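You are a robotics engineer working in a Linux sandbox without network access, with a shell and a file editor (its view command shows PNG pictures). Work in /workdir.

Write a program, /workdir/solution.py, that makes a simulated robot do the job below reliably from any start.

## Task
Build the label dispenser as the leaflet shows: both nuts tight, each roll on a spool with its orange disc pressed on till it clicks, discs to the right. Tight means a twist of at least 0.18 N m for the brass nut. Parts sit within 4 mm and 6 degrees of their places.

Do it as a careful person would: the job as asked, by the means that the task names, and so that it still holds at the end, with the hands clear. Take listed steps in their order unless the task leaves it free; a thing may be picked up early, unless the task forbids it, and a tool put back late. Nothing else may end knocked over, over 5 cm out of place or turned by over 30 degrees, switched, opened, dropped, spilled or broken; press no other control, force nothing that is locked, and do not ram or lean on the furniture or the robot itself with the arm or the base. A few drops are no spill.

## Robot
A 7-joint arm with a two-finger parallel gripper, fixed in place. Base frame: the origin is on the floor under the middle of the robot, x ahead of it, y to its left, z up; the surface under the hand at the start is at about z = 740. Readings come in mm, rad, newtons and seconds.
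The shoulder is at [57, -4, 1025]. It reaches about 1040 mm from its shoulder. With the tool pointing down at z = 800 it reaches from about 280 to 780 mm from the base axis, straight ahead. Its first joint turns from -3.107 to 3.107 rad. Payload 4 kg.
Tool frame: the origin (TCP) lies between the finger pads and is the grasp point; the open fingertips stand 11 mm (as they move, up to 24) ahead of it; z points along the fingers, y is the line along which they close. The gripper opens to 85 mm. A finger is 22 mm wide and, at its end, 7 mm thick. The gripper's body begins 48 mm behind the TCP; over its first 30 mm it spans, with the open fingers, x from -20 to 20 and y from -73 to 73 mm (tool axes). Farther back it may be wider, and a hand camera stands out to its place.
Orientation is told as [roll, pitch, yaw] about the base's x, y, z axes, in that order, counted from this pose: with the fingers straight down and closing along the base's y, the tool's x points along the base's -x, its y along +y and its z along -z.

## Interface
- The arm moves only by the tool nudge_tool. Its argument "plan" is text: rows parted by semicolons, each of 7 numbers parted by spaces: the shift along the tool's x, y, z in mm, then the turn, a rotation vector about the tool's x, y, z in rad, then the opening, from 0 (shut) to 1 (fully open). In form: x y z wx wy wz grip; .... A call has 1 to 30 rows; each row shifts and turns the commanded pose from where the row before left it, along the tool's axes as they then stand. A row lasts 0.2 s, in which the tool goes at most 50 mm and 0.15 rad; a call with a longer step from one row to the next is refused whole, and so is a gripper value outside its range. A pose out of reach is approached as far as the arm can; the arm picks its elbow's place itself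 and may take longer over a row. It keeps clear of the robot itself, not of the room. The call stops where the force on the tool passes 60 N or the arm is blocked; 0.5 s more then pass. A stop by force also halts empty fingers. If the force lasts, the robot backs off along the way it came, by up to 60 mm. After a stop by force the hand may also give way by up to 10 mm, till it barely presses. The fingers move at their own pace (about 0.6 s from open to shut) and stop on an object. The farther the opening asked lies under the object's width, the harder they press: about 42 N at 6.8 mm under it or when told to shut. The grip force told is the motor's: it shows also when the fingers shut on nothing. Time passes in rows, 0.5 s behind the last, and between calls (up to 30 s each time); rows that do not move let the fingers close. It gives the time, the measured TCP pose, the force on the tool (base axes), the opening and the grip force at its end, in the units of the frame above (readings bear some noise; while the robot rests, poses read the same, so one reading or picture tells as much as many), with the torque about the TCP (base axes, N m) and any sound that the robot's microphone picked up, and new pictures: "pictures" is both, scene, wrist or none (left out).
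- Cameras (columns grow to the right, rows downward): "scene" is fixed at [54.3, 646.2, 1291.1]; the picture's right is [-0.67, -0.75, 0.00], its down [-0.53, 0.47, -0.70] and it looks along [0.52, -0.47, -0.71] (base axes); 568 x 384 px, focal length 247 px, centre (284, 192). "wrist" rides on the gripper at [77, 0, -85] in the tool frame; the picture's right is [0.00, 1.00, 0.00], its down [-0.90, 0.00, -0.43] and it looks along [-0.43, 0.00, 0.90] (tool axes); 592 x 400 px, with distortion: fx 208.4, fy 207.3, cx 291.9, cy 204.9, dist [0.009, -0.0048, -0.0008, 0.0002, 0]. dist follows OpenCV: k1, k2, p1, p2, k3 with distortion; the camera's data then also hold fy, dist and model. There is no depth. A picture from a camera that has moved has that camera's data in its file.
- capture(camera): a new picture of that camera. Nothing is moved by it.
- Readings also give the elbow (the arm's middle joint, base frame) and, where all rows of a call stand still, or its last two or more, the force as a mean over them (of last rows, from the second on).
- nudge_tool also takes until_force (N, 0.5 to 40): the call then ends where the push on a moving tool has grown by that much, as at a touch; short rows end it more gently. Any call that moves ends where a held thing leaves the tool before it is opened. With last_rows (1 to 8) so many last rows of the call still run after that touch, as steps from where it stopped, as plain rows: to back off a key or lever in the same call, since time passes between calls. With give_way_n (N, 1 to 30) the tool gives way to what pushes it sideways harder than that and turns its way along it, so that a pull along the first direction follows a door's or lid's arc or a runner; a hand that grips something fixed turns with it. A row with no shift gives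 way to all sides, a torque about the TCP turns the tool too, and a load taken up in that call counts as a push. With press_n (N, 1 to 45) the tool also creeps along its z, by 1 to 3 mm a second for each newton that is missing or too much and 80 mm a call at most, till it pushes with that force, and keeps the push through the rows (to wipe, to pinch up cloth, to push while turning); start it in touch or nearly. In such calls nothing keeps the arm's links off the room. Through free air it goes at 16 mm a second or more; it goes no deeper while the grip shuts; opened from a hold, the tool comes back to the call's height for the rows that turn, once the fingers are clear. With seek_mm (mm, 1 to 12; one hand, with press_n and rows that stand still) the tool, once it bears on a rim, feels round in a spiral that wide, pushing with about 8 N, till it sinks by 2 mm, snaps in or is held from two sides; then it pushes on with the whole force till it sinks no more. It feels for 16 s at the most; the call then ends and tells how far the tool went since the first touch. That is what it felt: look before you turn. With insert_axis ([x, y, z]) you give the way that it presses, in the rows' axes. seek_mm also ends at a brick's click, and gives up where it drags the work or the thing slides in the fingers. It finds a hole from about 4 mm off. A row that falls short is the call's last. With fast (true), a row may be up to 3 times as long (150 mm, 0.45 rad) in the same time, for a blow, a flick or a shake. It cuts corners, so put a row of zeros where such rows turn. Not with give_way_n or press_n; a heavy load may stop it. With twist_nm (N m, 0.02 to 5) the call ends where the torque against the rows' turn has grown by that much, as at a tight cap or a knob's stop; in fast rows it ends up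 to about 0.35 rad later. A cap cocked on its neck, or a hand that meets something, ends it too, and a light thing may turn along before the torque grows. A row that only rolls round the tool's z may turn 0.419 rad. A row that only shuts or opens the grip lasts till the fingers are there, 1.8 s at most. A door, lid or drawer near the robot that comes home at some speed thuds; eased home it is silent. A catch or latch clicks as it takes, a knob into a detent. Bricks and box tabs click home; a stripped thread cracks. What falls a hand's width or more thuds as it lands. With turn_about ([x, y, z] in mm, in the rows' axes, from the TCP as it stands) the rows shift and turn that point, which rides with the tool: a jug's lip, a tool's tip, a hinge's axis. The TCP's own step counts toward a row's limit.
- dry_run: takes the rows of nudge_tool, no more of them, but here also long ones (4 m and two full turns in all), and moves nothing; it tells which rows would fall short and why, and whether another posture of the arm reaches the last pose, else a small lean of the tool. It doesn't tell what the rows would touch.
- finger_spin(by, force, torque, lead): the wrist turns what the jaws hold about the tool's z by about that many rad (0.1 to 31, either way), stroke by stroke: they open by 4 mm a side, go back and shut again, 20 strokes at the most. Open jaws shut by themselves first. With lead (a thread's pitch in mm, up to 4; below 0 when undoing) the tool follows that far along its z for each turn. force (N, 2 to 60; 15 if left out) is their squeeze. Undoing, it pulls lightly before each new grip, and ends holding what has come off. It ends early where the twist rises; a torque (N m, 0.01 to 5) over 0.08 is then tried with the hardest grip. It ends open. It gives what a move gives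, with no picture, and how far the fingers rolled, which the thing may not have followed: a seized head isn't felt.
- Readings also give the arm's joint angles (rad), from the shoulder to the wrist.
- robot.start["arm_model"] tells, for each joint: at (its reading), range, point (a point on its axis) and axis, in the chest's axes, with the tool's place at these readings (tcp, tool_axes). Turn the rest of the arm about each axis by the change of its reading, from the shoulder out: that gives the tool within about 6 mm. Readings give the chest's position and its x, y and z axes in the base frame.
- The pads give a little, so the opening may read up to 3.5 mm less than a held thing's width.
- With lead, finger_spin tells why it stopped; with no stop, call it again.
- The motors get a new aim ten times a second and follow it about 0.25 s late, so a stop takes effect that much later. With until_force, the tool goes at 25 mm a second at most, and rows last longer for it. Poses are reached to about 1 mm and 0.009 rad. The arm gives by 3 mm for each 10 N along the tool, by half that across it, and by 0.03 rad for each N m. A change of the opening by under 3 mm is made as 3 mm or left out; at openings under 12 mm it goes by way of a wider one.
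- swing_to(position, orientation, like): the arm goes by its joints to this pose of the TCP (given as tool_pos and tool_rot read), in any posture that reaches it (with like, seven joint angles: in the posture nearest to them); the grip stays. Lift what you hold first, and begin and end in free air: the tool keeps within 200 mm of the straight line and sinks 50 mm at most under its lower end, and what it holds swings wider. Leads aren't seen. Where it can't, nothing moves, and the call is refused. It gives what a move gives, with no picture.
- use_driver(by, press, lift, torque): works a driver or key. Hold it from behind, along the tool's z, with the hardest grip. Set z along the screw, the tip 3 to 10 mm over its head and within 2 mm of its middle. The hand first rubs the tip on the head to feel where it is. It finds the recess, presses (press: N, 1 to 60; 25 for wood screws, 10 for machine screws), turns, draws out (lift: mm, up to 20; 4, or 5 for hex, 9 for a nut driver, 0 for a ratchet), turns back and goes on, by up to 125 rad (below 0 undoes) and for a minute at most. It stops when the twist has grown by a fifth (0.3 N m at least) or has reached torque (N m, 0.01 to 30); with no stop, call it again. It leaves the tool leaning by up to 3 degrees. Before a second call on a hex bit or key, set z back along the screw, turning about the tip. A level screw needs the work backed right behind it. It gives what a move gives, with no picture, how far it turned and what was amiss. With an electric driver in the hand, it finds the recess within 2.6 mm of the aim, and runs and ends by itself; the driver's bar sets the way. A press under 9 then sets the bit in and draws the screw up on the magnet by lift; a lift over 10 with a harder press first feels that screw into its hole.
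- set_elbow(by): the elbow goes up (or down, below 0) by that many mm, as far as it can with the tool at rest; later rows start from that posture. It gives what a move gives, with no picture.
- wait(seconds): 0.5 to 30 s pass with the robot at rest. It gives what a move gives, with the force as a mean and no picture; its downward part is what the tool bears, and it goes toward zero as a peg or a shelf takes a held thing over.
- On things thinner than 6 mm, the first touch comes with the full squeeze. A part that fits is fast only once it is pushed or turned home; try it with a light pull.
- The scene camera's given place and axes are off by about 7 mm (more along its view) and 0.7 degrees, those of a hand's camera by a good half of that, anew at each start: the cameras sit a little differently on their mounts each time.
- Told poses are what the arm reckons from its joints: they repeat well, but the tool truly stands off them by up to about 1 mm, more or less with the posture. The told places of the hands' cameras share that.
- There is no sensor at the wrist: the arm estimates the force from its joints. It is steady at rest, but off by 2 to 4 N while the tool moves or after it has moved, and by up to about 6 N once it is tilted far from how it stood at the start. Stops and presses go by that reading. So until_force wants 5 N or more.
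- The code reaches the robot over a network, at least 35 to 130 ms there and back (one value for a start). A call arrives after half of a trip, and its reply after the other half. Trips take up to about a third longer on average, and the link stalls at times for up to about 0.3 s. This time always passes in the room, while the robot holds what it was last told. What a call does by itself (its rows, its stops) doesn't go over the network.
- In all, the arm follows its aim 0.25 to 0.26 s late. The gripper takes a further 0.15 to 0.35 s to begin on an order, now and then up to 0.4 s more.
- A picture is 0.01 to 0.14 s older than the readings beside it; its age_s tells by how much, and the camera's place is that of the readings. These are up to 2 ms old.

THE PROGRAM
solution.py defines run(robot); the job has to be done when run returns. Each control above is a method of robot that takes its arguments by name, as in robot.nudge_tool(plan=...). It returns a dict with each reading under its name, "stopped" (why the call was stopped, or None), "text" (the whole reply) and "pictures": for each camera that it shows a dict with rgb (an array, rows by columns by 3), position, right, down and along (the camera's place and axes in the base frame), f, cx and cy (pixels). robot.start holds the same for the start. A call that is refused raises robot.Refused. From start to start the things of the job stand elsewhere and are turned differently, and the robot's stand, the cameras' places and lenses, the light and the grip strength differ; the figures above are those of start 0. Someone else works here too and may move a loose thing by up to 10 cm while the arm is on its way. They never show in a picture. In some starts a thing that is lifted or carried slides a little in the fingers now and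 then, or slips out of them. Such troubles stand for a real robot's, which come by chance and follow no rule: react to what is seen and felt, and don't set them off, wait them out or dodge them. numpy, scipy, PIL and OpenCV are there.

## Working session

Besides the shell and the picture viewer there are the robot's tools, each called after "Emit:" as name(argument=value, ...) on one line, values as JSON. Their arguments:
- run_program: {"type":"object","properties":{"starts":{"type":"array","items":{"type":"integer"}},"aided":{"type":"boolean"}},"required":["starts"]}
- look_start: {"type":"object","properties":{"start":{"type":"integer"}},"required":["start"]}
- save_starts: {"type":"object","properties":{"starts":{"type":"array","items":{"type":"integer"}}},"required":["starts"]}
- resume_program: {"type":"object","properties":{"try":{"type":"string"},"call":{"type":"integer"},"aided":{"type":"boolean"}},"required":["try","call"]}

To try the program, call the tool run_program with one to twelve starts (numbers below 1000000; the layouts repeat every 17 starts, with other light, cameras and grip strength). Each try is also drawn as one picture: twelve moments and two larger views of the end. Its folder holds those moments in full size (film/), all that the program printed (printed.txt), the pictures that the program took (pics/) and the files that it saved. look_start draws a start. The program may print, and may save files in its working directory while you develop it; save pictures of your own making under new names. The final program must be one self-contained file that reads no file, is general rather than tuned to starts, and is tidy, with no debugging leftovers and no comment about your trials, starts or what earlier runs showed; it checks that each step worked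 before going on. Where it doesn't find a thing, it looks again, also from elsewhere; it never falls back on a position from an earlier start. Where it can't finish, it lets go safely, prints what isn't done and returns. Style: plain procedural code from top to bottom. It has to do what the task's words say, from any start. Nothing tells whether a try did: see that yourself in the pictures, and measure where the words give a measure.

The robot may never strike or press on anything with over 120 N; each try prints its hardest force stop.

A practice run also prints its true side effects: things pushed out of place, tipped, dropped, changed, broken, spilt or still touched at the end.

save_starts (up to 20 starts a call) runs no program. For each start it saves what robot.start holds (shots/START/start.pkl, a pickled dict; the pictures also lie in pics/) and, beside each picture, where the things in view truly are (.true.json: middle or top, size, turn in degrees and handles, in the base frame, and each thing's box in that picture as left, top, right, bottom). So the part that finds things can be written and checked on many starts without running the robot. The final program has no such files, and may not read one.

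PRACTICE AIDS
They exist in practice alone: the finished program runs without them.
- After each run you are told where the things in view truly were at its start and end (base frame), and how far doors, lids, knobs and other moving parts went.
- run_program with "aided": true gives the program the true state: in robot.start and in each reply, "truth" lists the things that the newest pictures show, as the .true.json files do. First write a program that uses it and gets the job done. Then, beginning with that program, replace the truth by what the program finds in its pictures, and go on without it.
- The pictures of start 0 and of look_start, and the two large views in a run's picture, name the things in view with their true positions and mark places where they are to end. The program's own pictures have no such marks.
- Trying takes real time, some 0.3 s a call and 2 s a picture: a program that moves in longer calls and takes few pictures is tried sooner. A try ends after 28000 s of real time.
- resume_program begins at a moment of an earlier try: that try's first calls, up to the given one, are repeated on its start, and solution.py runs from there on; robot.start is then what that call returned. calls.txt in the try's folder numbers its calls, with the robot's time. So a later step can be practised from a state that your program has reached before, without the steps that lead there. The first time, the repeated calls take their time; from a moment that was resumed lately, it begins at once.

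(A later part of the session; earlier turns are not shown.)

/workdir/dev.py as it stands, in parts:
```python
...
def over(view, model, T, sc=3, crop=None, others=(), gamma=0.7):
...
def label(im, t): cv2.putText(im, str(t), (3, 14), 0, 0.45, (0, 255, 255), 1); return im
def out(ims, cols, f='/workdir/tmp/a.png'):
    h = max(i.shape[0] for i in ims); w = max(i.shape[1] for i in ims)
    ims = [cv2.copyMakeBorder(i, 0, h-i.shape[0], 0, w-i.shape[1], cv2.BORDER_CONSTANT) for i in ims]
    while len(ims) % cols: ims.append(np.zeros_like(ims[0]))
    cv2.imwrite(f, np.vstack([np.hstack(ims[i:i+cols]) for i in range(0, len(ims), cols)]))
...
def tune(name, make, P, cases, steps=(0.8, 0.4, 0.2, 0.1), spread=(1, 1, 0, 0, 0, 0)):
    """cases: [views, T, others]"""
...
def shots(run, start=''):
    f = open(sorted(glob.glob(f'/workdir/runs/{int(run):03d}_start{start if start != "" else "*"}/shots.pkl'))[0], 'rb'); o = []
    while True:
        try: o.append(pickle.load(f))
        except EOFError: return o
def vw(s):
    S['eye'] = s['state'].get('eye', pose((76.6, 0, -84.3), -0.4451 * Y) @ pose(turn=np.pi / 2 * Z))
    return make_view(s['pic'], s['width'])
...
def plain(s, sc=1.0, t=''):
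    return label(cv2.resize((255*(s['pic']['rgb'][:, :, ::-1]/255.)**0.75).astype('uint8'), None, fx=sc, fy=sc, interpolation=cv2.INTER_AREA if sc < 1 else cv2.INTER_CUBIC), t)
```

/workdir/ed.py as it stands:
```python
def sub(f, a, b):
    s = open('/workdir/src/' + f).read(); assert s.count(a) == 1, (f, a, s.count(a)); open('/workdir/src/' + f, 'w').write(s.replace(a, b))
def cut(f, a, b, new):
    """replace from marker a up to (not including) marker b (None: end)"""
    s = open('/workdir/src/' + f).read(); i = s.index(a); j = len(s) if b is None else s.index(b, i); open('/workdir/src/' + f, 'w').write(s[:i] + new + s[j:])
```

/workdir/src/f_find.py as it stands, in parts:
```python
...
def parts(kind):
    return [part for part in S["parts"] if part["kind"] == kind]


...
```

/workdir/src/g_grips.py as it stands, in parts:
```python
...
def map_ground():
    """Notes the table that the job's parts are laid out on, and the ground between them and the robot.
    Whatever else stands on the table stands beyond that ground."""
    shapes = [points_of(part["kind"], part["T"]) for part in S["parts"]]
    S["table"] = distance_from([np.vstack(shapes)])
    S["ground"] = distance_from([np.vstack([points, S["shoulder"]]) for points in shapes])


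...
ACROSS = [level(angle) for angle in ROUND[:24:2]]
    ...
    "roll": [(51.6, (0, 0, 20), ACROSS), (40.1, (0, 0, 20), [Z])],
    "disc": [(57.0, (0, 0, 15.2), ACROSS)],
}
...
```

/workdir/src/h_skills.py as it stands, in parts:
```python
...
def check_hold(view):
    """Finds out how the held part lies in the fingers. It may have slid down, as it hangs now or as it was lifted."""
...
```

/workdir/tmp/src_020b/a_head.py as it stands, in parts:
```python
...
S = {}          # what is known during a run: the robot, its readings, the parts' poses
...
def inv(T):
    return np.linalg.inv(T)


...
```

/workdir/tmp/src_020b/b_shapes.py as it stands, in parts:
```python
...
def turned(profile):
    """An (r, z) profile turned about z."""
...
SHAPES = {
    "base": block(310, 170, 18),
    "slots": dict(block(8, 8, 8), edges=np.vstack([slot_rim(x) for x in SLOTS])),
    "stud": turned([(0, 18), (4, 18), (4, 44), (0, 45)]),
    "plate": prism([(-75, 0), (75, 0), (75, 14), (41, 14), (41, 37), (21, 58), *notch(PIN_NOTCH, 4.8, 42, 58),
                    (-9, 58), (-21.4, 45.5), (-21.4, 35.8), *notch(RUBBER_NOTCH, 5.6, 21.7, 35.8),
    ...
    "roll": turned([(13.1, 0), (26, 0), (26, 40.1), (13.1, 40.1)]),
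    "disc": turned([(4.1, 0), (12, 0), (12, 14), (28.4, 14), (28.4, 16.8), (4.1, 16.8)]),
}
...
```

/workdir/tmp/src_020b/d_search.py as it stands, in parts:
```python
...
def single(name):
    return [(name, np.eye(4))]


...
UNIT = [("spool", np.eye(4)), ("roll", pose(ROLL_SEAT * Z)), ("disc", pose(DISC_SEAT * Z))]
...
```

```bash
cd /workdir; for f in runs/021_*/log.txt; do grep -v '^#' $f | awk '/^take /{t=($0 ~ /disc/)} t&&/in hand|SLID|seated|pushed|sought|^confirm|^touch|^press/{printf "%s ; ", $0} t&&/^press/{print ""}' | sed 's/   in hand disc//; s/confirm disc/C/; s/\([0-9]\.[0-9][0-9]\)[0-9]*/\1/g; s/  */ /g' | cut -c1-190; done
```

```text
 [ 1.22 -0.58 0. ] 0.55 | [ 2.48 -0.26 -1.52] 0.3 0.68 px 0.9 ; seated 0.2 ; C [ 0.17 -1.2 1.75] 0.89 | [ 0.38 -1.2 1.9 ] [ 0.15 -0.66 -1.72] 0.87 ; touch 1.91 ; press 30 0.51 True ; 
 [ 1.64 -0.33 0. ] 0.44 | [-1.62 -0.22 2.47] 0.6 0.65 px 3.5 ; SLID ; seated -2.06 ; C [ 1.31 -0.66 2.23] 0.86 | [ 1.86 -0.86 2.93] [-0.15 -1.69 2.65] 0.89 ; touch 1.91 ; press 30 0.81 True 
 [ 0.59 -0.17 0. ] 0.62 | [ 1.25 -0.28 -1.37] 0.6 0.67 px 0.6 ; seated 0.18 ; C [0.03 1.26 2.15] 0.88 | [1.08 1.09 3.17] [-0.38 -3.55 0.52] 0.9 ; touch 2.01 ; press 30 0.91 True ; 
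 [-0.05 -0.31 -0. ] 0.39 | [-2.4 -0.26 1.66] 0.8 0.67 px 2.6 ; SLID ; seated 18.49 ; pushed -1.61 ; C [2.11 0.6 1.65] 0.84 | [2.51 0.55 2.1 ] [ 0. -1.08 1.68] 0.9 ; touch 1.81 ; press 30 0.6
 [-0.61 0.05 -0. ] 0.43 | [-3.23 -0.19 2.32] -0.0 0.68 px 2.3 ; SLID ; seated 18.38 ; pushed 18.58 ; sought -2.42 [-0.76 -0.25] ; C [ 1.53 -0.53 2.24] 0.89 | [ 2.26 -0.61 3.19] [-0. -2.06 -0
 [-0.45 0.42 0. ] 0.4 | [-4.41 -0.09 3.93] -1.2 0.68 px 2.7 ; SLID ; seated 18.89 ; pushed 18.19 ; sought 11.69 [1.64 3.52] ; C [3.72 0.03 1.02] 0.5 | [ 4.09 -0.38 13.89] [ 3.09 4.23 -0.38] 
 [-0.12 0.14 -0. ] 0.61 | [ 2.19 0.09 -1.47] -0.2 0.68 px 2.6 ; seated -0.6 ; C [ 1.13 -0.08 1.82] 0.83 | [ 1.48 -0.22 2.25] [-0.07 -0.99 -3.96] 0.85 ; touch 1.81 ; press 30 0.51 True ; 
 [0.44 0.29 0. ] 0.56 | [-1.44 0.36 1.77] 0.1 0.68 px 1.6 ; seated -0.2 ; C [ 1.26 -0.06 0.89] 0.87 | [ 1.56 -0.25 1.32] [-0.49 -0.85 1.43] 0.92 ; touch 1.51 ; press 30 0.21 True ; 
 [-0.1 -0.12 -0. ] 0.43 | [ 1.81 0.04 -1.61] 0.1 0.66 px 1.7 ; seated -0.2 ; C [ 0.59 -0.63 1.62] 0.93 | [ 0.41 -0.76 1.59] [-0.67 0.8 0.72] 0.93 ; touch 1.61 ; press 30 0.31 True ; 
 [ 0.68 0.15 -0. ] 0.61 | [-2.61 0.14 1.97] 1.2 0.66 px 3.8 ; seated -0.2 ; C [ 1.24 -0.76 1.7 ] 0.9 | [ 1.52 -0.86 2.08] [-0.01 -0.78 -1.26] 0.92 ; touch 1.51 ; press 30 0.01 True ; 
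 [ 0.38 0.08 -0. ] 0.44 | [-3.08 0.42 1.9 ] 0.8 0.63 px 4.0 ; SLID ; seated 18.94 ; pushed 12.44 ; sought -1.06 [0.99 3.66] ; C [ 0.5 -0.1 0.87] 0.76 | [ 1.47 -0.15 2.22] [ 0.34 -2.37 0.78] 
 [0.52 0.19 0. ] 0.77 | [0.56 0.25 0.25] -1.9 0.74 px 0.4 ; seated 0.14 ; C [-1.04 0.98 1.72] 0.82 | [-0.16 1.55 2.41] [ 2.92 -3.58 1.67] 0.91 ; touch 1.25 ; press 30 0.85 False ; 
press 40 -0.14 True ; 
 [ 0.61 -0.15 0. ] 0.44 | [-3.01 0.08 1.98] 0.4 0.66 px 4.6 ; SLID ; seated 18.24 ; pushed 17.34 ; sought -2.26 [-0.77 -1.14] ; C [1.74 0.02 1.7 ] 0.9 | [ 2.07 -0.08 2.09] [-0.23 -0.87 -3.48
 [ 0.42 -0.01 -0. ] 0.39 | [-3.82 0.01 2.57] -0.2 0.69 px 4.8 ; SLID ; seated 20.01 ; pushed 18.91 ; sought -3.29 [-4.53 -3.27] ; C [-0.19 -0.49 0.98] 0.87 | [ 0.23 -0.57 1.59] [-0.31 -1.03 
 [0.05 0.08 0. ] 0.41 | [-4.3 -0.07 2.64] -0.0 0.71 px 5.0 ; SLID ; seated 19.26 ; pushed 8.96 ; C [2.29 2.11 0.05] 0.84 | [ 1.27 2.38 -1.34] [ 0.65 2.5 -1.04] 0.85 ; touch 2.11 ; press 30 0
 [ 1.2 0.15 -0. ] 0.66 | [-1.98 0.39 1.75] 0.8 0.66 px 4.0 ; seated 0.4 ; C [ 0.25 -1.08 1.96] 0.93 | [ 0.43 -1.1 2.16] [ 0.12 -0.56 0.42] 0.93 ; touch 2.21 ; press 30 0.71 True ; 
 [0.29 0.15 0. ] 0.43 | [-2.45 0.05 2.2 ] 0.4 0.68 px 2.7 ; SLID ; seated -2.08 ; C [ 1.61 -1.52 1.13] 0.87 | [ 1.89 -1.74 1.56] [-0.71 -0.56 0.77] 0.85 ; touch 2.31 ; press 30 0.91 True ; 
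 [0.59 0.05 0. ] 0.41 | [-4.29 0.32 3.51] -0.5 0.62 px 4.8 ; SLID ; seated 18.74 ; pushed 16.94 ; sought -3.66 [-0.35 -0.03] ; C [ 1.12 -0.4 0.9 ] 0.91 | [ 1.21 -0.58 1.1 ] [-0.68 -0.1 1.3 ]
 [-0.94 -0.2 0. ] 0.44 | [ 0.64 -0.53 -1.36] -0.3 0.66 px 1.7 ; seated 0.1 ; C [ 0.96 -0.85 2.08] 0.87 | [ 1.38 -1. 2.62] [-0.23 -1.14 -0.56] 0.9 ; touch 2.21 ; press 30 1.11 True ; 
 [-0.15 -0.79 0. ] 0.52 | [-3.12 -0.64 2.44] 0.1 0.67 px 2.8 ; seated 0.2 ; C [ 1.11 -1.12 1.55] 0.9 | [ 1.77 -1.54 2.69] [-1.09 -1.62 1.3 ] 0.9 ; touch 2.21 ; press 30 1.31 True ; 
 [ 0.22 -0.35 0. ] 0.46 | [ 2.23 -0.58 -2.02] 0.5 0.61 px 1.6 ; seated 0.3 ; C [ 0.39 -0.86 1.08] 0.92 | [ 0.17 -1.06 0.95] [-0.79 0.75 1.25] 0.93 ; touch 2.41 ; press 30 0.91 True ; 
 [1.98 0.47 0. ] 0.56 | [ 2.2 0.54 -0.34] -0.2 0.59 px 0.3 ; seated 0.41 ; C [0.19 0.86 1.84] 0.91 | [0.37 0.46 1.48] [-1.52 -0.34 -0.63] 0.87 ; touch 2.01 ; press 30 0.81 True ; 
 [-0.65 0.36 0. ] 0.45 | [-2.89 0.3 2.24] -0.1 0.68 px 2.0 ; SLID ; seated -2.44 ; C [-1.58 0.32 0.68] 0.85 | [-2.16 0.73 1.59] [1.33 1.75 1.26] 0.87 ; touch 1.81 ; press 30 0.81 True ; 
 [ 0.92 -0.16 0. ] 0.41 | [ 1.84 0.16 -0.54] -1.1 0.56 px 1.6 ; seated 0.09 ; C [-0.62 -0.38 0.64] 0.9 | [-0.19 -0.42 0.11] [ 0.06 -1.46 2.32] 0.9 ; touch 1.81 ; press 30 0.51 True ; 
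 [0.57 0.26 0. ] 0.49 | [ 1.14 0.16 -1.25] -0.2 0.67 px 1.0 ; seated 0.1 ; C [ 0.66 -0.56 1.65] 0.91 | [ 0.86 -0.53 1.83] [ 0.36 -0.79 -2.49] 0.93 ; touch 1.91 ; press 30 -0.08 True ; 
 [-0.75 0.44 0. ] 0.45 | [-3.04 0.3 1.72] 0.4 0.65 px 2.5 ; SLID ; seated 17.71 ; pushed 7.31 ; C [ 1.88 -0.73 2.58] 0.48 | [ 2.33 -0.75 8.11] [0.59 0.51 1.3 ] 0.81 ; 
 [0.03 0.07 0. ] 0.41 | [-2.99 -0.32 2.07] 0.5 0.65 px 3.2 ; SLID ; seated -1.65 ; C [3.19 0.64 2.06] 0.86 | [3.6 0.67 2.51] [ 0.25 -1.11 0.93] 0.85 ; touch 2.01 ; press 30 1.11 True ; 
 [ 1.47 -0.15 -0. ] 0.36 | [-2.22 -0.55 1.89] 0.6 0.69 px 4.5 ; SLID ; seated 20.53 ; pushed 20.33 ; sought -2.07 [-2.07 -1.36] ; C [ 1.08 -0.19 0.96] 0.87 | [ 1.47 -0.25 1.56] [-0.31 -0.91 
 [ 1.34 -0.11 0. ] 0.4 | [-2.3 -0.48 1.91] 0.6 0.66 px 4.4 ; SLID ; seated 18.61 ; pushed 6.91 ; C [-1.72 -0.43 -3.48] 0.89 | [-2.38 -0.56 -4.39] [-0.42 1.45 -1.42] 0.85 ; touch 2.41 ; press
 [ 0.98 -0.04 0. ] 0.49 | [ 2.85 -0.22 -2.43] 0.9 0.62 px 0.9 ; seated 0.1 ; C [ 0.36 -1.08 1.76] 0.86 | [ 0.61 -1.02 2.05] [ 0.81 -0.85 -1.25] 0.87 ; touch 2.01 ; press 30 0.21 True ; 
 [ 0.84 0.09 -0. ] 0.44 | [-2.58 -0.53 3.06] -0.1 0.64 px 3.1 ; SLID ; seated 19.24 ; pushed 18.04 ; sought 9.44 [-1.08 1.1 ] ; C [ 0.15 -0.64 1.21] 0.9 | [ 0.89 -0.58 2.12] [ 1.11 -2.31 2.5
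 [ 0.84 -0.42 0. ] 0.59 | [ 1.19 -0.53 -0.41] -1.1 0.67 px 0.6 ; seated 0.52 ; C [-0.97 0.33 1.06] 0.9 | [-0.35 0.35 1.69] [ 0.49 -2.19 1.36] 0.9 ; touch 1.81 ; press 30 0.31 True ; 
 [ 0.28 -0.38 -0. ] 0.48 | [-3.6 -0.32 2.29] 0.2 0.67 px 4.2 ; SLID ; seated 18.03 ; pushed -2.27 ; C [ 1.83 -0.25 2.1 ] 0.93 | [ 2.06 -0.37 2.38] [-0.23 -0.88 -3.78] 0.93 ; touch 2.01 ; pre
 [-1.28 -0.28 0. ] 0.49 | [-4.44 -0.22 3.89] -1.4 0.67 px 1.5 ; seated 0.4 ; C [ 1.74 -0.64 1.91] 0.9 | [ 2.24 -0.73 2.44] [ 0.09 -1.57 -1.63] 0.93 ; touch 1.91 ; press 30 0.41 True ; 
 [ 0.51 -0.36 0. ] 0.58 | [ 1.02 -0.35 -0.79] -0.5 0.62 px 0.7 ; seated 0.1 ; C [ 0.6 -0.07 1.72] 0.87 | [ 0.82 -0.27 2.14] [-0.54 -0.51 -1.41] 0.9 ; touch 1.81 ; press 30 0.51 True ; 
```

```bash
cd /workdir; cat > t32.py <<'E'
from dev import *
ims = []
for start in (37, 40, 45):
    sh = shots(21, start)
    s = [s for s in sh if s['name'].endswith('bring>look') and s['state']['held']['kind'] == 'disc'][1]
    S.update(s['state']); v = vw(s); T = v['tool'] @ S['in hand']
    ims.append(over(v, single('disc'), T, 4, (560, 480)))
out(ims, 3)
E
python t32.py
```

```text
(no output)
```

View /workdir/tmp/a.png

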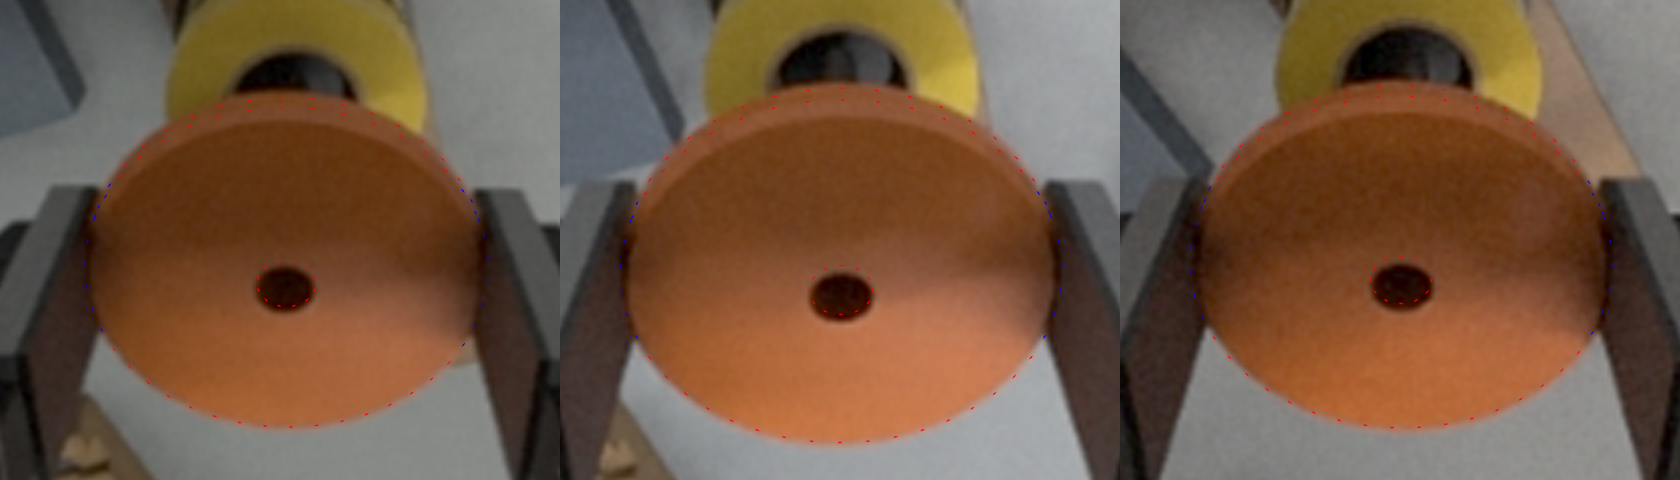

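```bash
cd /workdir; cat > t33.py <<'E'
from dev import *
def make(R, lo, hi, r, hub): return turned([(r, 0), (hub, 0), (hub, lo), (R, lo), (R, hi), (r, hi)])
cases = []
for start in (35, 37, 38, 39, 40, 41, 42, 46, 47, 48):
    sh = shots(21, start)
    for k, s in enumerate(sh):
        st = s['state']
        if s['name'].endswith('bring>look') and st['held']['kind'] == 'disc' and len(cases) < 100:
            S.update(st); v = vw(s); v['told'] = v['told'] @ st['mount']; T = v['tool'] @ S['in hand']
            views = [v]
            for j in (k - 1, k - 2):
                u = vw(sh[j]); u['told'] = u['told'] @ st['mount']; views.append(u)
            cases.append([[v], T, []]); cases.append([views[1:], st['held']['home'], []])
S['mount'] = np.eye(4)
cases = cases[::1][:36]
old = [c[1].copy() for c in cases]
P = tune('disc', make, dict(R=28.4, lo=11.5, hi=16.8, r=4.1, hub=12), cases, steps=(0.8, 0.4, 0.2))
print(np.array([(inv(a) @ c[1])[:3, 3] for a, c in zip(old, cases)])[::2].std(0))
E
python t33.py | cut -c1-200
```

```text
disc 0.484 {'R': 28.4, 'lo': 11.7, 'hi': 16.8, 'r': 4.3, 'hub': 12} [array([576.75, 125.49, 837.99,  -2.51]), array([484.68,  98.1 , 740.  ,   0.  ]), array([656.8 , 177.41, 837.76, -54.69]), array([2
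[0.36 0.57 0.  ]
```

```bash
cd /workdir; python - <<'E'
from ed import *
sub('b_shapes.py', '[(4.1, 0), (12, 0), (12, 14), (28.4, 14), (28.4, 16.8), (4.1, 16.8)]', '[(4.3, 0), (12, 0), (12, 11.7), (28.4, 11.7), (28.4, 16.8), (4.3, 16.8)]')
sub('g_grips.py', '(57.0, (0, 0, 15.2), ACROSS)', '(57.0, (0, 0, 14.3), ACROSS)')
E
cat t31.py; cat > t34.py <<'E'
from dev import *
import sys
lines = []
def log(*a): lines.append(' '.join(str(x) for x in a))
for start in (35, 37, 38, 39, 40, 41, 42, 43, 45, 46, 47, 48):
    for s in shots(21, start):
        st = s['state']
        if s['name'].endswith('bring>look') and st['held']['kind'] == 'disc':
            S.update(st); map_ground(); v = vw(s); lines.clear()
            try: check_hold(v)
            except Trouble as t: lines.append(str(t))
            print(start, ' '.join(lines).replace('in hand', ''))
E
python t34.py; for f in runs/021_*/log.txt; do grep -v '^#' $f | awk -v f=$f '/in hand/{h=$0} /^SLID/{s=1} /^seated/{if((s||$2>2.5||$2<-1.5)&&h!~/disc/)print substr(f,15,2), h, s?"SLID":"", $0; s=0; p=1} /^pushed|^sought/&&h!~/disc/{print "        ", $0}' | sed 's/  */ /g'; done
```

```text
from dev import *
import dev
cases = pickle.load(open('tmp/hold_cases.pkl', 'rb')); last = None; rows = []
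notes = []; dev.log = lambda *a: notes.append(a); dev.map_relief = lambda: None
for r, st, i, kind, dlt in cases:
    if int(r) < 16: continue
    if last != (r, st): sh = shots(r, st); last = (r, st)
    s = sh[i]; S.update(s['state']); view = vw(s); part = S['held']; tool = view['tool']
    if 'home' not in part: continue
    held = tool @ S['in hand']; notes.clear(); bad = False
    try: check_hold(view)
    except Trouble: bad = True
    e = tool[:3, :3].T @ (middle_of(kind, part['T']) - middle_of(kind, held) - dlt)
    rows.append((sort_of(kind), notes[0][3], *e))
    if bad or len(notes) > 1 or norm(e) > 3.3: print(r, st, i, 'true', tool[:3, :3].T @ dlt, *notes[0][1:], 'SLID'*(len(notes) > 1), 'BAD'*bad, 'err', e)
for k in sorted({r[0] for r in rows}):
    A = np.array([r[1:] for r in rows if r[0] == k]); print(k, len(A), 'q', np.percentile(A[:, 0], [0, 10, 50]), 'mean', np.median(A[:, 1:], 0), 'p90', np.percentile(abs(A[:, 1:]), 90, axis=0))
   in hand disc [ 0.95 -0.35  0.  ] 0.63 | [ 1.93 -0.07 -1.9 ] 2.2 0.63 px 0.8
35 
   in hand disc [ 1.24 -0.23  0.  ] 0.6 | [-0.84 -0.18  1.55] 1.2 0.76 px 2.5
SLID
35 
   in hand disc [-0.03 -0.19  0.  ] 0.69 | [ 0.78 -0.16 -1.68] 2.4 0.73 px 0.6
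35 
   in hand disc [-0.07 -0.29 -0.  ] 0.65 | [ 0.95 -0.17 -1.75] 2.0 0.68 px 0.6
37 
   in hand disc [-0.5  -0.06 -0.  ] 0.66 | [ 0.8  -0.16 -2.02] 2.1 0.69 px 0.6
37 
   in hand disc [-0.51 -0.04  0.  ] 0.59 | [ 1.51 -0.15 -2.95] 2.7 0.61 px 0.8
37 
   in hand disc [ 0.37  0.1  -0.  ] 0.58 | [-2.32  0.22  1.96] 0.2 0.81 px 2.7
SLID
38 
   in hand disc [0.83 0.42 0.  ] 0.57 | [-1.81  0.23  2.18] -0.1 0.75 px 2.4
SLID
38 
   in hand disc [-0.17  0.09 -0.  ] 0.61 | [-1.63  0.22  0.57] 1.5 0.73 px 2.3
38 
   in hand disc [-0.08  0.2  -0.  ] 0.67 | [-2.51  0.15  1.9 ] 1.3 0.7 px 2.5
39 
   in hand disc [-0.77  0.3   0.  ] 0.71 | [ 0.35  0.21 -1.77] 2.1 0.65 px 0.5
39 
   in hand disc [0.1 0.3 0. ] 0.72 | [0.07 0.23 1.39] -4.3 0.76 px 1.0
39 
   in hand disc [-0.3   0.02  0.  ] 0.58 | [-3.14  0.08  2.2 ] 0.2 0.68 px 2.9
40 
   in hand disc [-0.67 -0.14 -0.  ] 0.65 | [-4.06  0.09  2.93] -0.5 0.66 px 2.9
40 
   in hand disc [-1.1  -0.01 -0.  ] 0.65 | [ 0.11  0.04 -1.81] 2.1 0.62 px 0.7
40 
   in hand disc [ 0.4   0.27 -0.  ] 0.6 | [ 1.43  0.23 -1.9 ] 2.6 0.62 px 0.9
41 
   in hand disc [ 0.3   0.09 -0.  ] 0.56 | [-2.46  0.09  2.19] 0.4 0.73 px 2.7
SLID
41 
   in hand disc [-0.56  0.39  0.  ] 0.62 | [ 1.13  0.28 -2.56] 2.6 0.63 px 0.8
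41 
   in hand disc [-1.06 -0.41  0.  ] 0.62 | [-3.82 -0.63  2.4 ] -0.0 0.78 px 2.5
SLID
42 
   in hand disc [-0.3  -0.72  0.  ] 0.61 | [-2.3 -0.7  1.4] 1.0 0.69 px 2.3
42 
   in hand disc [ 0.2  -0.52  0.  ] 0.63 | [ 1.46 -0.62 -2.18] 2.3 0.64 px 0.7
42 
   in hand disc [1.51 0.42 0.  ] 0.48 | [ 1.79  0.47 -1.07] 2.3 0.64 px 1.0
43 
   in hand disc [-0.31  0.25  0.  ] 0.65 | [-2.71  0.38  2.12] -0.1 0.69 px 2.5
43 
   in hand disc [0.69 0.22 0.  ] 0.57 | [ 1.72  0.41 -1.94] 2.1 0.6 px 0.7
43 
   in hand disc [-0.43  0.01  0.  ] 0.6 | [-3.17  0.17  2.28] 0.1 0.75 px 2.7
45 
   in hand disc [-0.67  0.27  0.  ] 0.62 | [-3.44  0.17  2.26] -0.0 0.73 px 2.7
45 
   in hand disc [-0.41 -0.21  0.  ] 0.65 | [ 0.58 -0.19 -1.81] 3.1 0.65 px 1.1
46 
   in hand disc [ 0.38 -0.38  0.  ] 0.61 | [ 1.67 -0.19 -2.11] 2.3 0.67 px 0.8
46 
   in hand disc [ 0.3  -0.37  0.  ] 0.6 | [ 1.31 -0.22 -1.65] 2.1 0.69 px 0.6
46 
   in hand disc [ 0.52 -0.08  0.  ] 0.57 | [ 1.9  -0.43 -2.28] 2.3 0.61 px 0.8
47 
   in hand disc [ 0.48 -0.17 -0.  ] 0.55 | [ 1.63 -0.39 -2.35] 3.4 0.67 px 1.0
47 
   in hand disc [ 0.19 -0.46 -0.  ] 0.64 | [ 1.19 -0.48 -2.  ] 2.9 0.68 px 0.7
47 
   in hand disc [-0.73 -0.13 -0.  ] 0.63 | [-3.88 -0.36  2.59] 0.0 0.77 px 2.8
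48 
   in hand disc [-0.56 -0.59  0.  ] 0.58 | [ 0.95 -0.24 -2.34] 2.1 0.62 px 0.8
48 
   in hand disc [-0.32 -0.34  0.  ] 0.61 | [ 0.77 -0.23 -1.79] 2.2 0.63 px 0.7
48 
35 in hand plate [ 1.69 0. -0.11] 0.63 | [-0.25 -0.05 2.35] 3.0 0.71 px 3.3 seated 2.6
 pushed 2.2
35 in hand bar [ 0.24 -0.05 0. ] 0.9 | [-0.59 -0.08 0.72] 0.7 0.9 px 0.1 seated 10.48
 pushed 10.48
 sought 0.48 [ 1.34 -2.15]
35 in hand red unit [-1.97 -0.22 -0.9 ] 0.46 | [-11.73 -0.05 4.64] -0.4 0.44 px 9.7 seated 40.19
 pushed 40.29
 sought 38.39 [3.85 1.72]
35 in hand red unit [-0.74 0.01 0.49] 0.38 | [-9.63 0.18 5.47] -0.3 0.5 px 9.0 seated 40.05
 pushed 39.75
 sought 38.25 [ 1.96 -0.11]
35 in hand red unit [ 0.93 -0.03 -0.67] 0.41 | [-5.31 0.26 5.28] -6.4 0.47 px 6.2 seated 39.67
 pushed 39.57
 sought 38.77 [ 0.55 -6.14]
35 in hand yellow unit [-0.01 0.21 3.35] 0.68 | [0.15 0.21 3.09] 0.8 0.66 px 0.8 seated -1.56
37 in hand plate [-0.64 -0.03 -0.21] 0.73 | [-0.64 -0.03 -0.26] 0.0 0.73 px 0.0 seated 7.31
 pushed 0.01
37 in hand plate [-0.04 -0.06 0.23] 0.8 | [-0.07 -0.06 0.22] 0.1 0.79 px 0.0 seated 7.96
 pushed -0.04
37 in hand bar [ 0.17 -0.21 0. ] 0.76 | [-0.42 -0.22 -1.02] 0.2 0.75 px 0.2 seated 4.16
 pushed 3.96
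39 in hand plate [-1.48 0.22 0.83] 0.84 | [-1.53 0.21 0.74] 0.2 0.84 px 0.2 seated 6.62
 pushed -0.88
39 in hand plate [-1.23 0.21 0.99] 0.83 | [-1.26 0.21 0.97] 0.1 0.83 px 0.1 seated 6.41
 pushed -0.99
39 in hand plate [-1.29 0.23 0.9 ] 0.81 | [-1.36 0.22 0.78] 0.2 0.79 px 0.2 seated 7.99
 pushed -0.81
39 in hand bar [0.22 0.2 0. ] 0.92 | [-0.44 0.22 1.16] 0.7 0.88 px 0.1 seated 5.32
 pushed 4.22
39 in hand blue unit [-2.12 -0.07 2.76] 0.61 | [-3.66 0.15 7.12] 1.5 0.63 px 4.5 seated -1.63
41 in hand bar [0.97 0.22 0. ] 0.88 | [0.17 0.19 0.24] 0.7 0.89 px 0.1 seated 5.02
 pushed 4.82
41 in hand steel rod [-2.12 -0. -0. ] 0.44 | [-0.32 -0.39 7.42] 0.2 0.51 px 0.9 seated 3.79
 pushed -0.21
42 in hand bar [ 0.86 -0.56 0. ] 0.88 | [-0.29 -0.61 0.91] 1.0 0.88 px 0.2 seated 4.5
 pushed 4.5
43 in hand plate [ 1.9 0.49 -0.81] 0.38 | [1.19 0.46 4.64] 1.9 0.76 px 7.7 SLID seated -1.07
43 in hand plate [1.22 0.44 1.36] 0.51 | [0.95 0.46 4.4 ] 0.9 0.75 px 4.0 SLID seated -0.21
43 in hand bar [-0.03 0.36 -0. ] 0.74 | [0.45 0.37 0.16] 0.2 0.8 px 0.1 seated 4.79
 pushed 4.79
43 in hand nut [1.77 0.44 0. ] 0.74 | [1.31 0.42 0.55] -0.3 0.76 px 0.2 seated 3.2
 pushed -0.1
43 in hand steel rod [-0.29 0.11 -0. ] 0.57 | [-3.13 0.19 3.99] 4.1 0.55 px 0.5 seated 6.4
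 pushed 6.3
43 in hand yellow unit [-0.42 0.5 3.3 ] 0.74 | [-0.33 0.53 3.23] 0.5 0.69 px 0.5 seated -1.64
46 in hand plate [ 0.16 -0.15 0.05] 0.77 | [ 0.76 -0.14 0.42] -0.8 0.8 px 1.4 seated 7.65
 pushed 5.05
 sought -0.25 [ 0.05 -0.62]
46 in hand plate [-0.56 -0.27 0.85] 0.76 | [-0.58 -0.29 0.82] 0.0 0.77 px 0.1 seated -1.51
46 in hand bar [ 0.32 -0.32 0. ] 0.79 | [-0.35 -0.35 0.43] 0.5 0.79 px 0.1 seated 4.51
 pushed 4.41
48 in hand bar [ 0.08 -0.33 0. ] 0.83 | [-0.03 -0.32 -0.34] 0.0 0.85 px 0.0 seated 3.23
 pushed -0.17
48 in hand rubber rod [-0.54 -0.19 -0. ] 0.73 | [-1.55 -0.28 2.5 ] 1.7 0.73 px 0.2 seated 9.15
 pushed -0.05
```

```bash
cd /workdir; sed -i 's/def make(R, lo, hi, r, hub): .*/def make(R, R2, lo, hi, r, hub): return turned([(r, 0), (hub, 0), (hub, lo), (R, lo), (R2, hi), (r, hi)])/' t33.py; sed -i 's/^P = tune.*/for P0 in (dict(R=28.4, R2=27.5, lo=12.5, hi=16.8, r=4.3, hub=12), dict(R=28, R2=28, lo=10.5, hi=16, r=4.3, hub=12)): P = tune("disc", make, P0, cases, steps=(0.4, 0.2))/' t33.py; python t33.py | cut -c1-120
cat > t35.py <<'E'
from dev import *
sh = shots(21, 38)
k = [k for k, s in enumerate(sh) if s['name'].endswith('bring>look') and s['state']['held']['kind'] == 'disc'][0]
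s = sh[k]; S.update(s['state']); v = vw(s); T = v['tool'] @ S['in hand']
ims = [over(v, single('disc'), T, 5, (620, 560))]
u = vw(sh[k-1]); ims.append(over(u, single('disc'), S['held']['home'], 6, (620, 560)))
out(ims, 2)
E
python t35.py
```

```text
disc 0.559 {'R': 28.8, 'R2': 27.7, 'lo': 11.3, 'hi': 16.8, 'r': 4.3, 'hub': 12} [array([576.18, 125.04, 837.99,  -2.51])
disc 0.545 {'R': 28.8, 'R2': 28, 'lo': 9.9, 'hi': 16, 'r': 4.3, 'hub': 12} [array([575.52, 125.  , 837.99,  -2.51]), arr
[0.65 1.22 0.  ]
```

View /workdir/tmp/a.png

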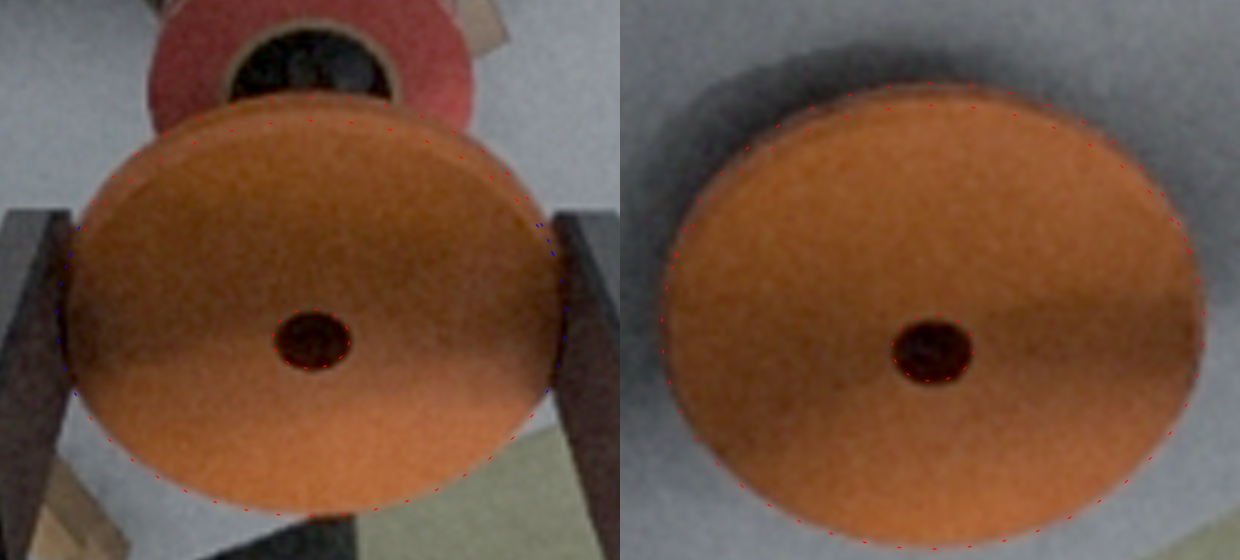

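```bash
cd /workdir; sed -i 's/def make(R, R2, lo, hi, r, hub): .*/def make(R, R2, lo, mid, hi, r): return turned([(r, 0), (12, 0), (12, lo), (R, lo), (R, mid), (R2, hi), (r, hi)])/' t33.py; sed -i 's/^for P0 in.*/for P0 in (dict(R=29, R2=27, lo=12, mid=15, hi=16.8, r=4.3), dict(R=29, R2=27.5, lo=12, mid=14.5, hi=16, r=4.3)): P = tune("disc", make, P0, cases, steps=(0.4, 0.2))/' t33.py; python t33.py | cut -c1-120
cat > t34.py <<'E'
from dev import *
import dev
def make(R, R2, lo, mid, hi, r): return turned([(r, 0), (12, 0), (12, lo), (R, lo), (R, mid), (R2, hi), (r, hi)])
def make2(R, R2, lo, hi, r): return turned([(r, 0), (12, 0), (12, lo), (R, lo), (R2, hi), (r, hi)])
lines = []; dev.log = lambda *a: lines.append(a); dev.map_relief = lambda: None
cases = [s for start in (35, 37, 38, 39, 40, 41, 42, 43, 45, 46, 47, 48) for s in shots(21, start) if s['name'].endswith('bring>look') and s['state']['held']['kind'] == 'disc']
for shape in (make2(28.8, 27.7, 11.3, 16.8, 4.3), make2(29, 27.3, 11.8, 16.8, 4.3), make(29, 27, 12, 15, 16.8, 4.3), make(29, 27.4, 12, 15, 16.8, 4.3)):
    SHAPES['disc'] = shape; rows = []
    for s in cases:
        S.update(pickle.loads(pickle.dumps(s['state']))); v = vw(s); lines.clear()
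        try: check_hold(v)
        except Trouble as t: lines.append(str(t))
        a = lines[0]; rows.append((*a[2], a[3], *a[5], a[6], a[7], len(lines) > 1))
    A = np.array(rows); print(A.mean(0), A.std(0), (A[:, 8] - A[:, 3]).max())
E
python t34.py
```

```text
disc 0.538 {'R': 29, 'R2': 27.8, 'lo': 11.8, 'mid': 13.8, 'hi': 16.8, 'r': 4.3} [array([576.21, 125.15, 837.99,  -2.51])
disc 0.553 {'R': 29, 'R2': 27.9, 'lo': 11.0, 'mid': 10.9, 'hi': 16.4, 'r': 4.3} [array([575.85, 125.02, 837.99,  -2.51])
[0.52 1.02 0.  ]
[-0.73 -0.09  0.    0.87 -0.4  -0.09 -0.45  0.52  0.87  0.  ] [0.6  0.31 0.   0.05 0.59 0.3  0.25 0.34 0.05 0.  ] 0.07000000000000006
[-0.65 -0.08  0.    0.8  -0.51 -0.08 -0.27 -0.67  0.85  0.  ] [0.57 0.32 0.   0.05 0.62 0.31 0.28 0.36 0.05 0.  ] 0.12
[-0.64 -0.09  0.    0.59 -0.12 -0.07 -0.71 -0.9   0.78  0.  ] [0.58 0.32 0.   0.07 0.63 0.3  0.34 0.38 0.04 0.  ] 0.33999999999999997
[-0.67 -0.08  0.    0.73 -0.32 -0.08 -0.54 -0.41  0.81  0.  ] [0.58 0.31 0.   0.06 0.61 0.29 0.29 0.28 0.04 0.  ] 0.17999999999999994
```

```bash
cd /workdir; python - <<'E'
from ed import *
sub('b_shapes.py', '(12, 11.7), (28.4, 11.7), (28.4, 16.8), (4.3, 16.8)]', '(12, 11.3), (28.8, 11.3), (27.7, 16.8), (4.3, 16.8)]')
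E
cat > t35.py <<'E'
from dev import *
sh = shots(21, 43); ims = []
for k in (51, 53, 73, 75):
    s = sh[k]; ims.append(plain(s, 1.35, k))
out(ims, 2)
E
python t35.py
```

```text
(no output)
```

View /workdir/tmp/a.png

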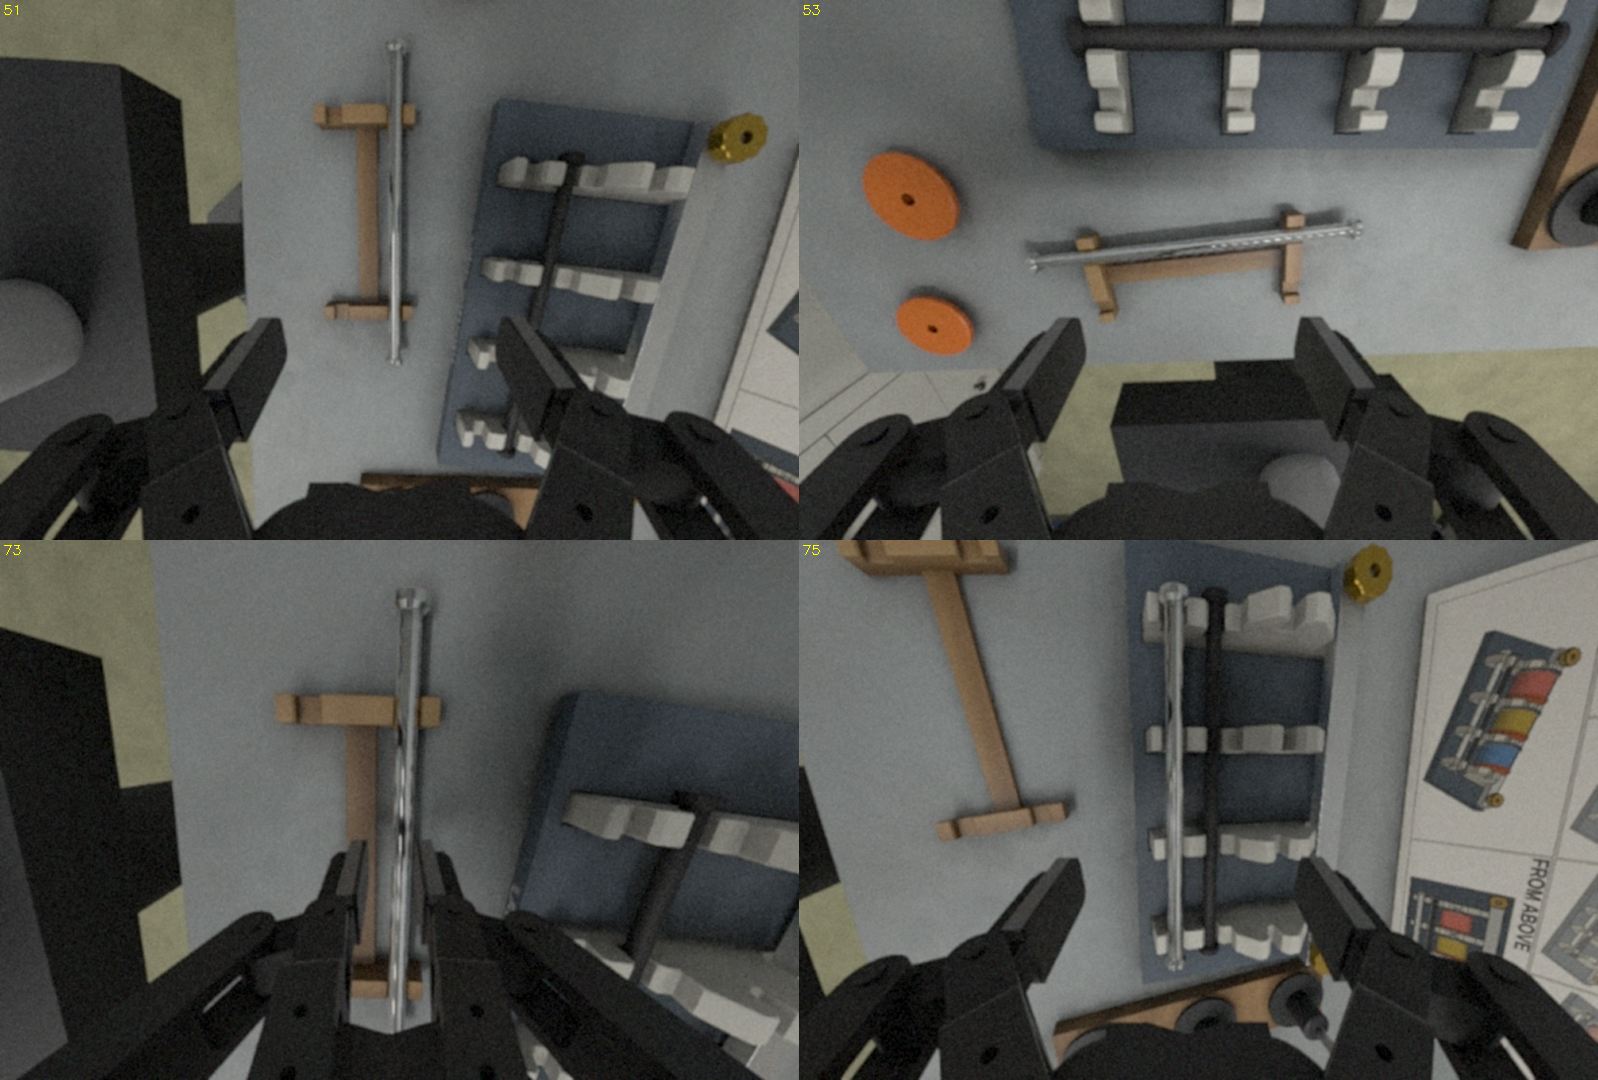

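```bash
cd /workdir; grep -n "take red unit" runs/021_start35/log.txt; awk '/take red unit/{c++} c==1' runs/021_start35/log.txt | head -42 | sed 's/fit_roll>fit_part>//; s/ | joints.*//' | cut -c1-200; cat > t35.py <<'E'
from dev import *
sh = shots(21, 35); ims = []
ks = [k for k, s in enumerate(sh) if s['name'].endswith('bring>look') and s['state']['held']['kind'] == 'red unit']
for k in (ks[0] - 1, ks[0], ks[2], ks[3]):
    s = sh[k]; S.update(s['state']); v = vw(s)
    T = v['tool'] @ S['in hand'] if S['held'] else parts('red unit')[0]['T']
    ims.append(label(over(v, UNIT, T, 1.4), k))
out(ims, 2)
E
python t35.py
```

```text
758:take red unit [576.34 125.66 747.3   41.99] cost 5.1 w 51.6 tilt 66
863:take red unit [571.56 124.55 754.82 -46.99] cost 3.7 w 51.6 tilt 49
take red unit [576.34 125.66 747.3   41.99] cost 5.1 w 51.6 tilt 66
#536 take>approach>look_from>travel 12  t1040 [513.9, 165.5, 853.4] F [0.8, -2.5, 1.6] M [0.7, 0.09, 0.19] w 85.2 0.1 q [ 1.7  1.3  1.2  2.1  0.3  0.2 -1.9]  
#537 take>approach>look_from>travel>lift_elbow set_elbow {'by': 200} t1044 [513.9, 165.7, 853.6] F [0.6, -3.1, 0.8] M [0.65, -0.11, 0.33] w 85.2 0.0 q [ 1.1  0.9  0.1  2.1  1.5  1.1 -2.9]  out of reac
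#538 take>approach>look_from>look PIC 86
again red unit [0.12 0.33 0.   0.  ] 0.55
#539 take>approach>travel 4  t1046 [570.7, 130.0, 853.2] F [0.2, -3.1, 1.3] M [0.74, -0.12, 0.33] w 66.5 0.1 q [ 0.9  0.9  0.2  2.   1.6  1.  -2.9]  
#540 take>approach>move 2  t1047 [570.1, 130.2, 836.5] F [-0.4, -3.7, 1.0] M [0.75, -0.07, 0.57] w 66.5 0.1 q [ 0.9  0.9  0.2  2.   1.6  1.  -3. ]  
#541 take>approach>look PIC 87
again red unit [ 0.3  -0.14  0.    0.  ] 0.52
#542 take>reaches>lower 13 {'until_force': 6} t1050 [570.6, 129.8, 778.7] F [1.1, -3.1, 1.0] M [0.72, -0.03, 0.34] w 66.5 0.1 q [ 0.8  1.1 -0.   2.   1.7  1.2 -3.1]  
#543 take>set_fingers 1  t1052 [570.6, 129.7, 778.7] F [1.3, -3.4, 0.7] M [0.73, -0.07, 0.33] w 50.9 31.5 q [ 0.8  1.1 -0.   2.   1.7  1.2 -3.1]  
width 50.9
#544 insert>bring>travel 18  t1056 [473.4, 422.4, 865.5] F [1.0, -1.7, -1.6] M [0.21, 0.18, -0.04] w 50.9 31.6 q [ 0.4  1.2 -0.8  0.8  0.3  1.6 -1.7]  
#545 insert>bring>travel>lift_elbow set_elbow {'by': 200} t1058 [473.5, 421.8, 865.2] F [0.7, -0.5, -1.3] M [-0.02, 0.16, -0.09] w 50.9 31.2 q [ 0.6  1.1 -0.   0.8 -0.4  1.6 -1.4]  out of reach, appro
#546 insert>bring>travel>move 2  t1059 [472.8, 421.9, 841.4] F [1.7, -0.3, -1.0] M [-0.09, 0.15, 0.04] w 50.9 30.5 q [ 0.6  1.1 -0.   0.8 -0.4  1.6 -1.4]  
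#547 insert>bring>look PIC 88
   in hand red unit [-1.97 -0.22 -0.9 ] 0.46 | [-11.73  -0.05   4.64] -0.4 0.44 px 9.7
follow base [ 0.68 -1.14  0.   -0.09] 0.72
#548 insert>bring>lower 6 {'until_force': 6} t1061 [474.0, 421.6, 839.8] F [2.2, -1.0, 0.6] M [0.01, 0.17, 0.1] w 50.9 31.7 q [ 0.6  1.1 -0.   0.8 -0.4  1.6 -1.4]  stopped in row 3: the force on the t
#549 insert>lower 19 {'until_force': 6} t1062 [474.0, 421.5, 839.7] F [2.6, -0.1, 1.0] M [-0.01, 0.19, -0.02] w 50.9 31.6 q [ 0.6  1.1 -0.   0.8 -0.4  1.6 -1.4]  stopped in row 4: the force on the too
seated 40.19
#550 insert>lower 19 {'until_force': 10} t1064 [473.8, 421.9, 839.8] F [2.4, -1.3, 0.2] M [0.16, 0.2, -0.04] w 50.9 32.0 q [ 0.6  1.1 -0.   0.8 -0.4  1.6 -1.4]  stopped in row 5: the force on the tool
pushed 40.29
#551 insert 1 {'press_n': 9, 'seek_mm': 4, 'insert_axis': [0.3940187603707806, -0.25488232027596297, 0.8830539164097598]} t1081 [478.1, 420.9, 837.9] F [0.6, -0.3, 4.1] M [-0.19, 0.52, 0.23] w 50.9 31
sought 38.39 [3.85 1.72]
#552 insert>move 2  t1082 [476.6, 418.7, 838.2] F [4.7, 0.6, 1.5] M [-0.08, 0.47, 0.0] w 50.9 31.1 q [ 0.6  1.1 -0.   0.8 -0.4  1.6 -1.4]  
#553 insert>bring>move 1  t1083 [474.3, 418.9, 839.1] F [5.4, -0.8, 0.4] M [0.08, 0.45, -0.16] w 50.9 31.5 q [ 0.6  1.1 -0.   0.8 -0.4  1.6 -1.4]  
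#554 insert>bring>look PIC 89
   in hand red unit [-0.74  0.01  0.49] 0.38 | [-9.63  0.18  5.47] -0.3 0.5 px 9.0
follow base [0.05 0.39 0.   0.21] 0.62
#555 insert>bring>lower 5 {'until_force': 6} t1084 [474.1, 418.8, 839.1] F [3.5, -0.6, 0.0] M [0.08, 0.3, -0.08] w 50.9 31.6 q [ 0.6  1.1 -0.   0.8 -0.4  1.6 -1.4]  stopped in row 3: the force on the 
#556 insert>lower 19 {'until_force': 6} t1086 [473.4, 418.6, 839.7] F [3.5, -0.9, -0.4] M [0.04, 0.36, 0.03] w 50.9 31.2 q [ 0.6  1.1 -0.   0.8 -0.4  1.6 -1.4]  stopped in row 4: the force on the tool
seated 40.05
#557 insert>lower 19 {'until_force': 10} t1088 [473.9, 419.8, 839.4] F [3.9, -0.9, -0.3] M [-0.01, 0.29, -0.04] w 50.9 31.2 q [ 0.6  1.1 -0.   0.8 -0.4  1.6 -1.4]  stopped in row 5: the force on the t
pushed 39.75
#558 insert 1 {'press_n': 9, 'seek_mm': 4, 'insert_axis': [0.39401876037078054, -0.2584124874665242, 0.8820273254254866]} t1105 [476.7, 418.7, 837.9] F [4.7, 1.9, 4.4] M [0.13, 0.4, -0.03] w 50.9 30.9
sought 38.25 [ 1.96 -0.11]
#559 insert>move 2  t1106 [475.3, 416.9, 838.2] F [4.6, -0.1, 4.0] M [0.03, 0.24, -0.07] w 50.9 31.2 q [ 0.6  1.1 -0.   0.8 -0.4  1.6 -1.4]  
#560 insert>bring>move 1  t1106 [474.8, 418.1, 838.8] F [4.4, -2.7, 2.0] M [0.07, 0.27, -0.09] w 50.9 31.1 q [ 0.6  1.1 -0.   0.8 -0.4  1.6 -1.4]  
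#561 insert>bring>look PIC 90
   in hand red unit [ 0.93 -0.03 -0.67] 0.41 | [-5.31  0.26  5.28] -6.4 0.47 px 6.2
follow base [ 0.01  0.14  0.   -0.04] 0.66
```

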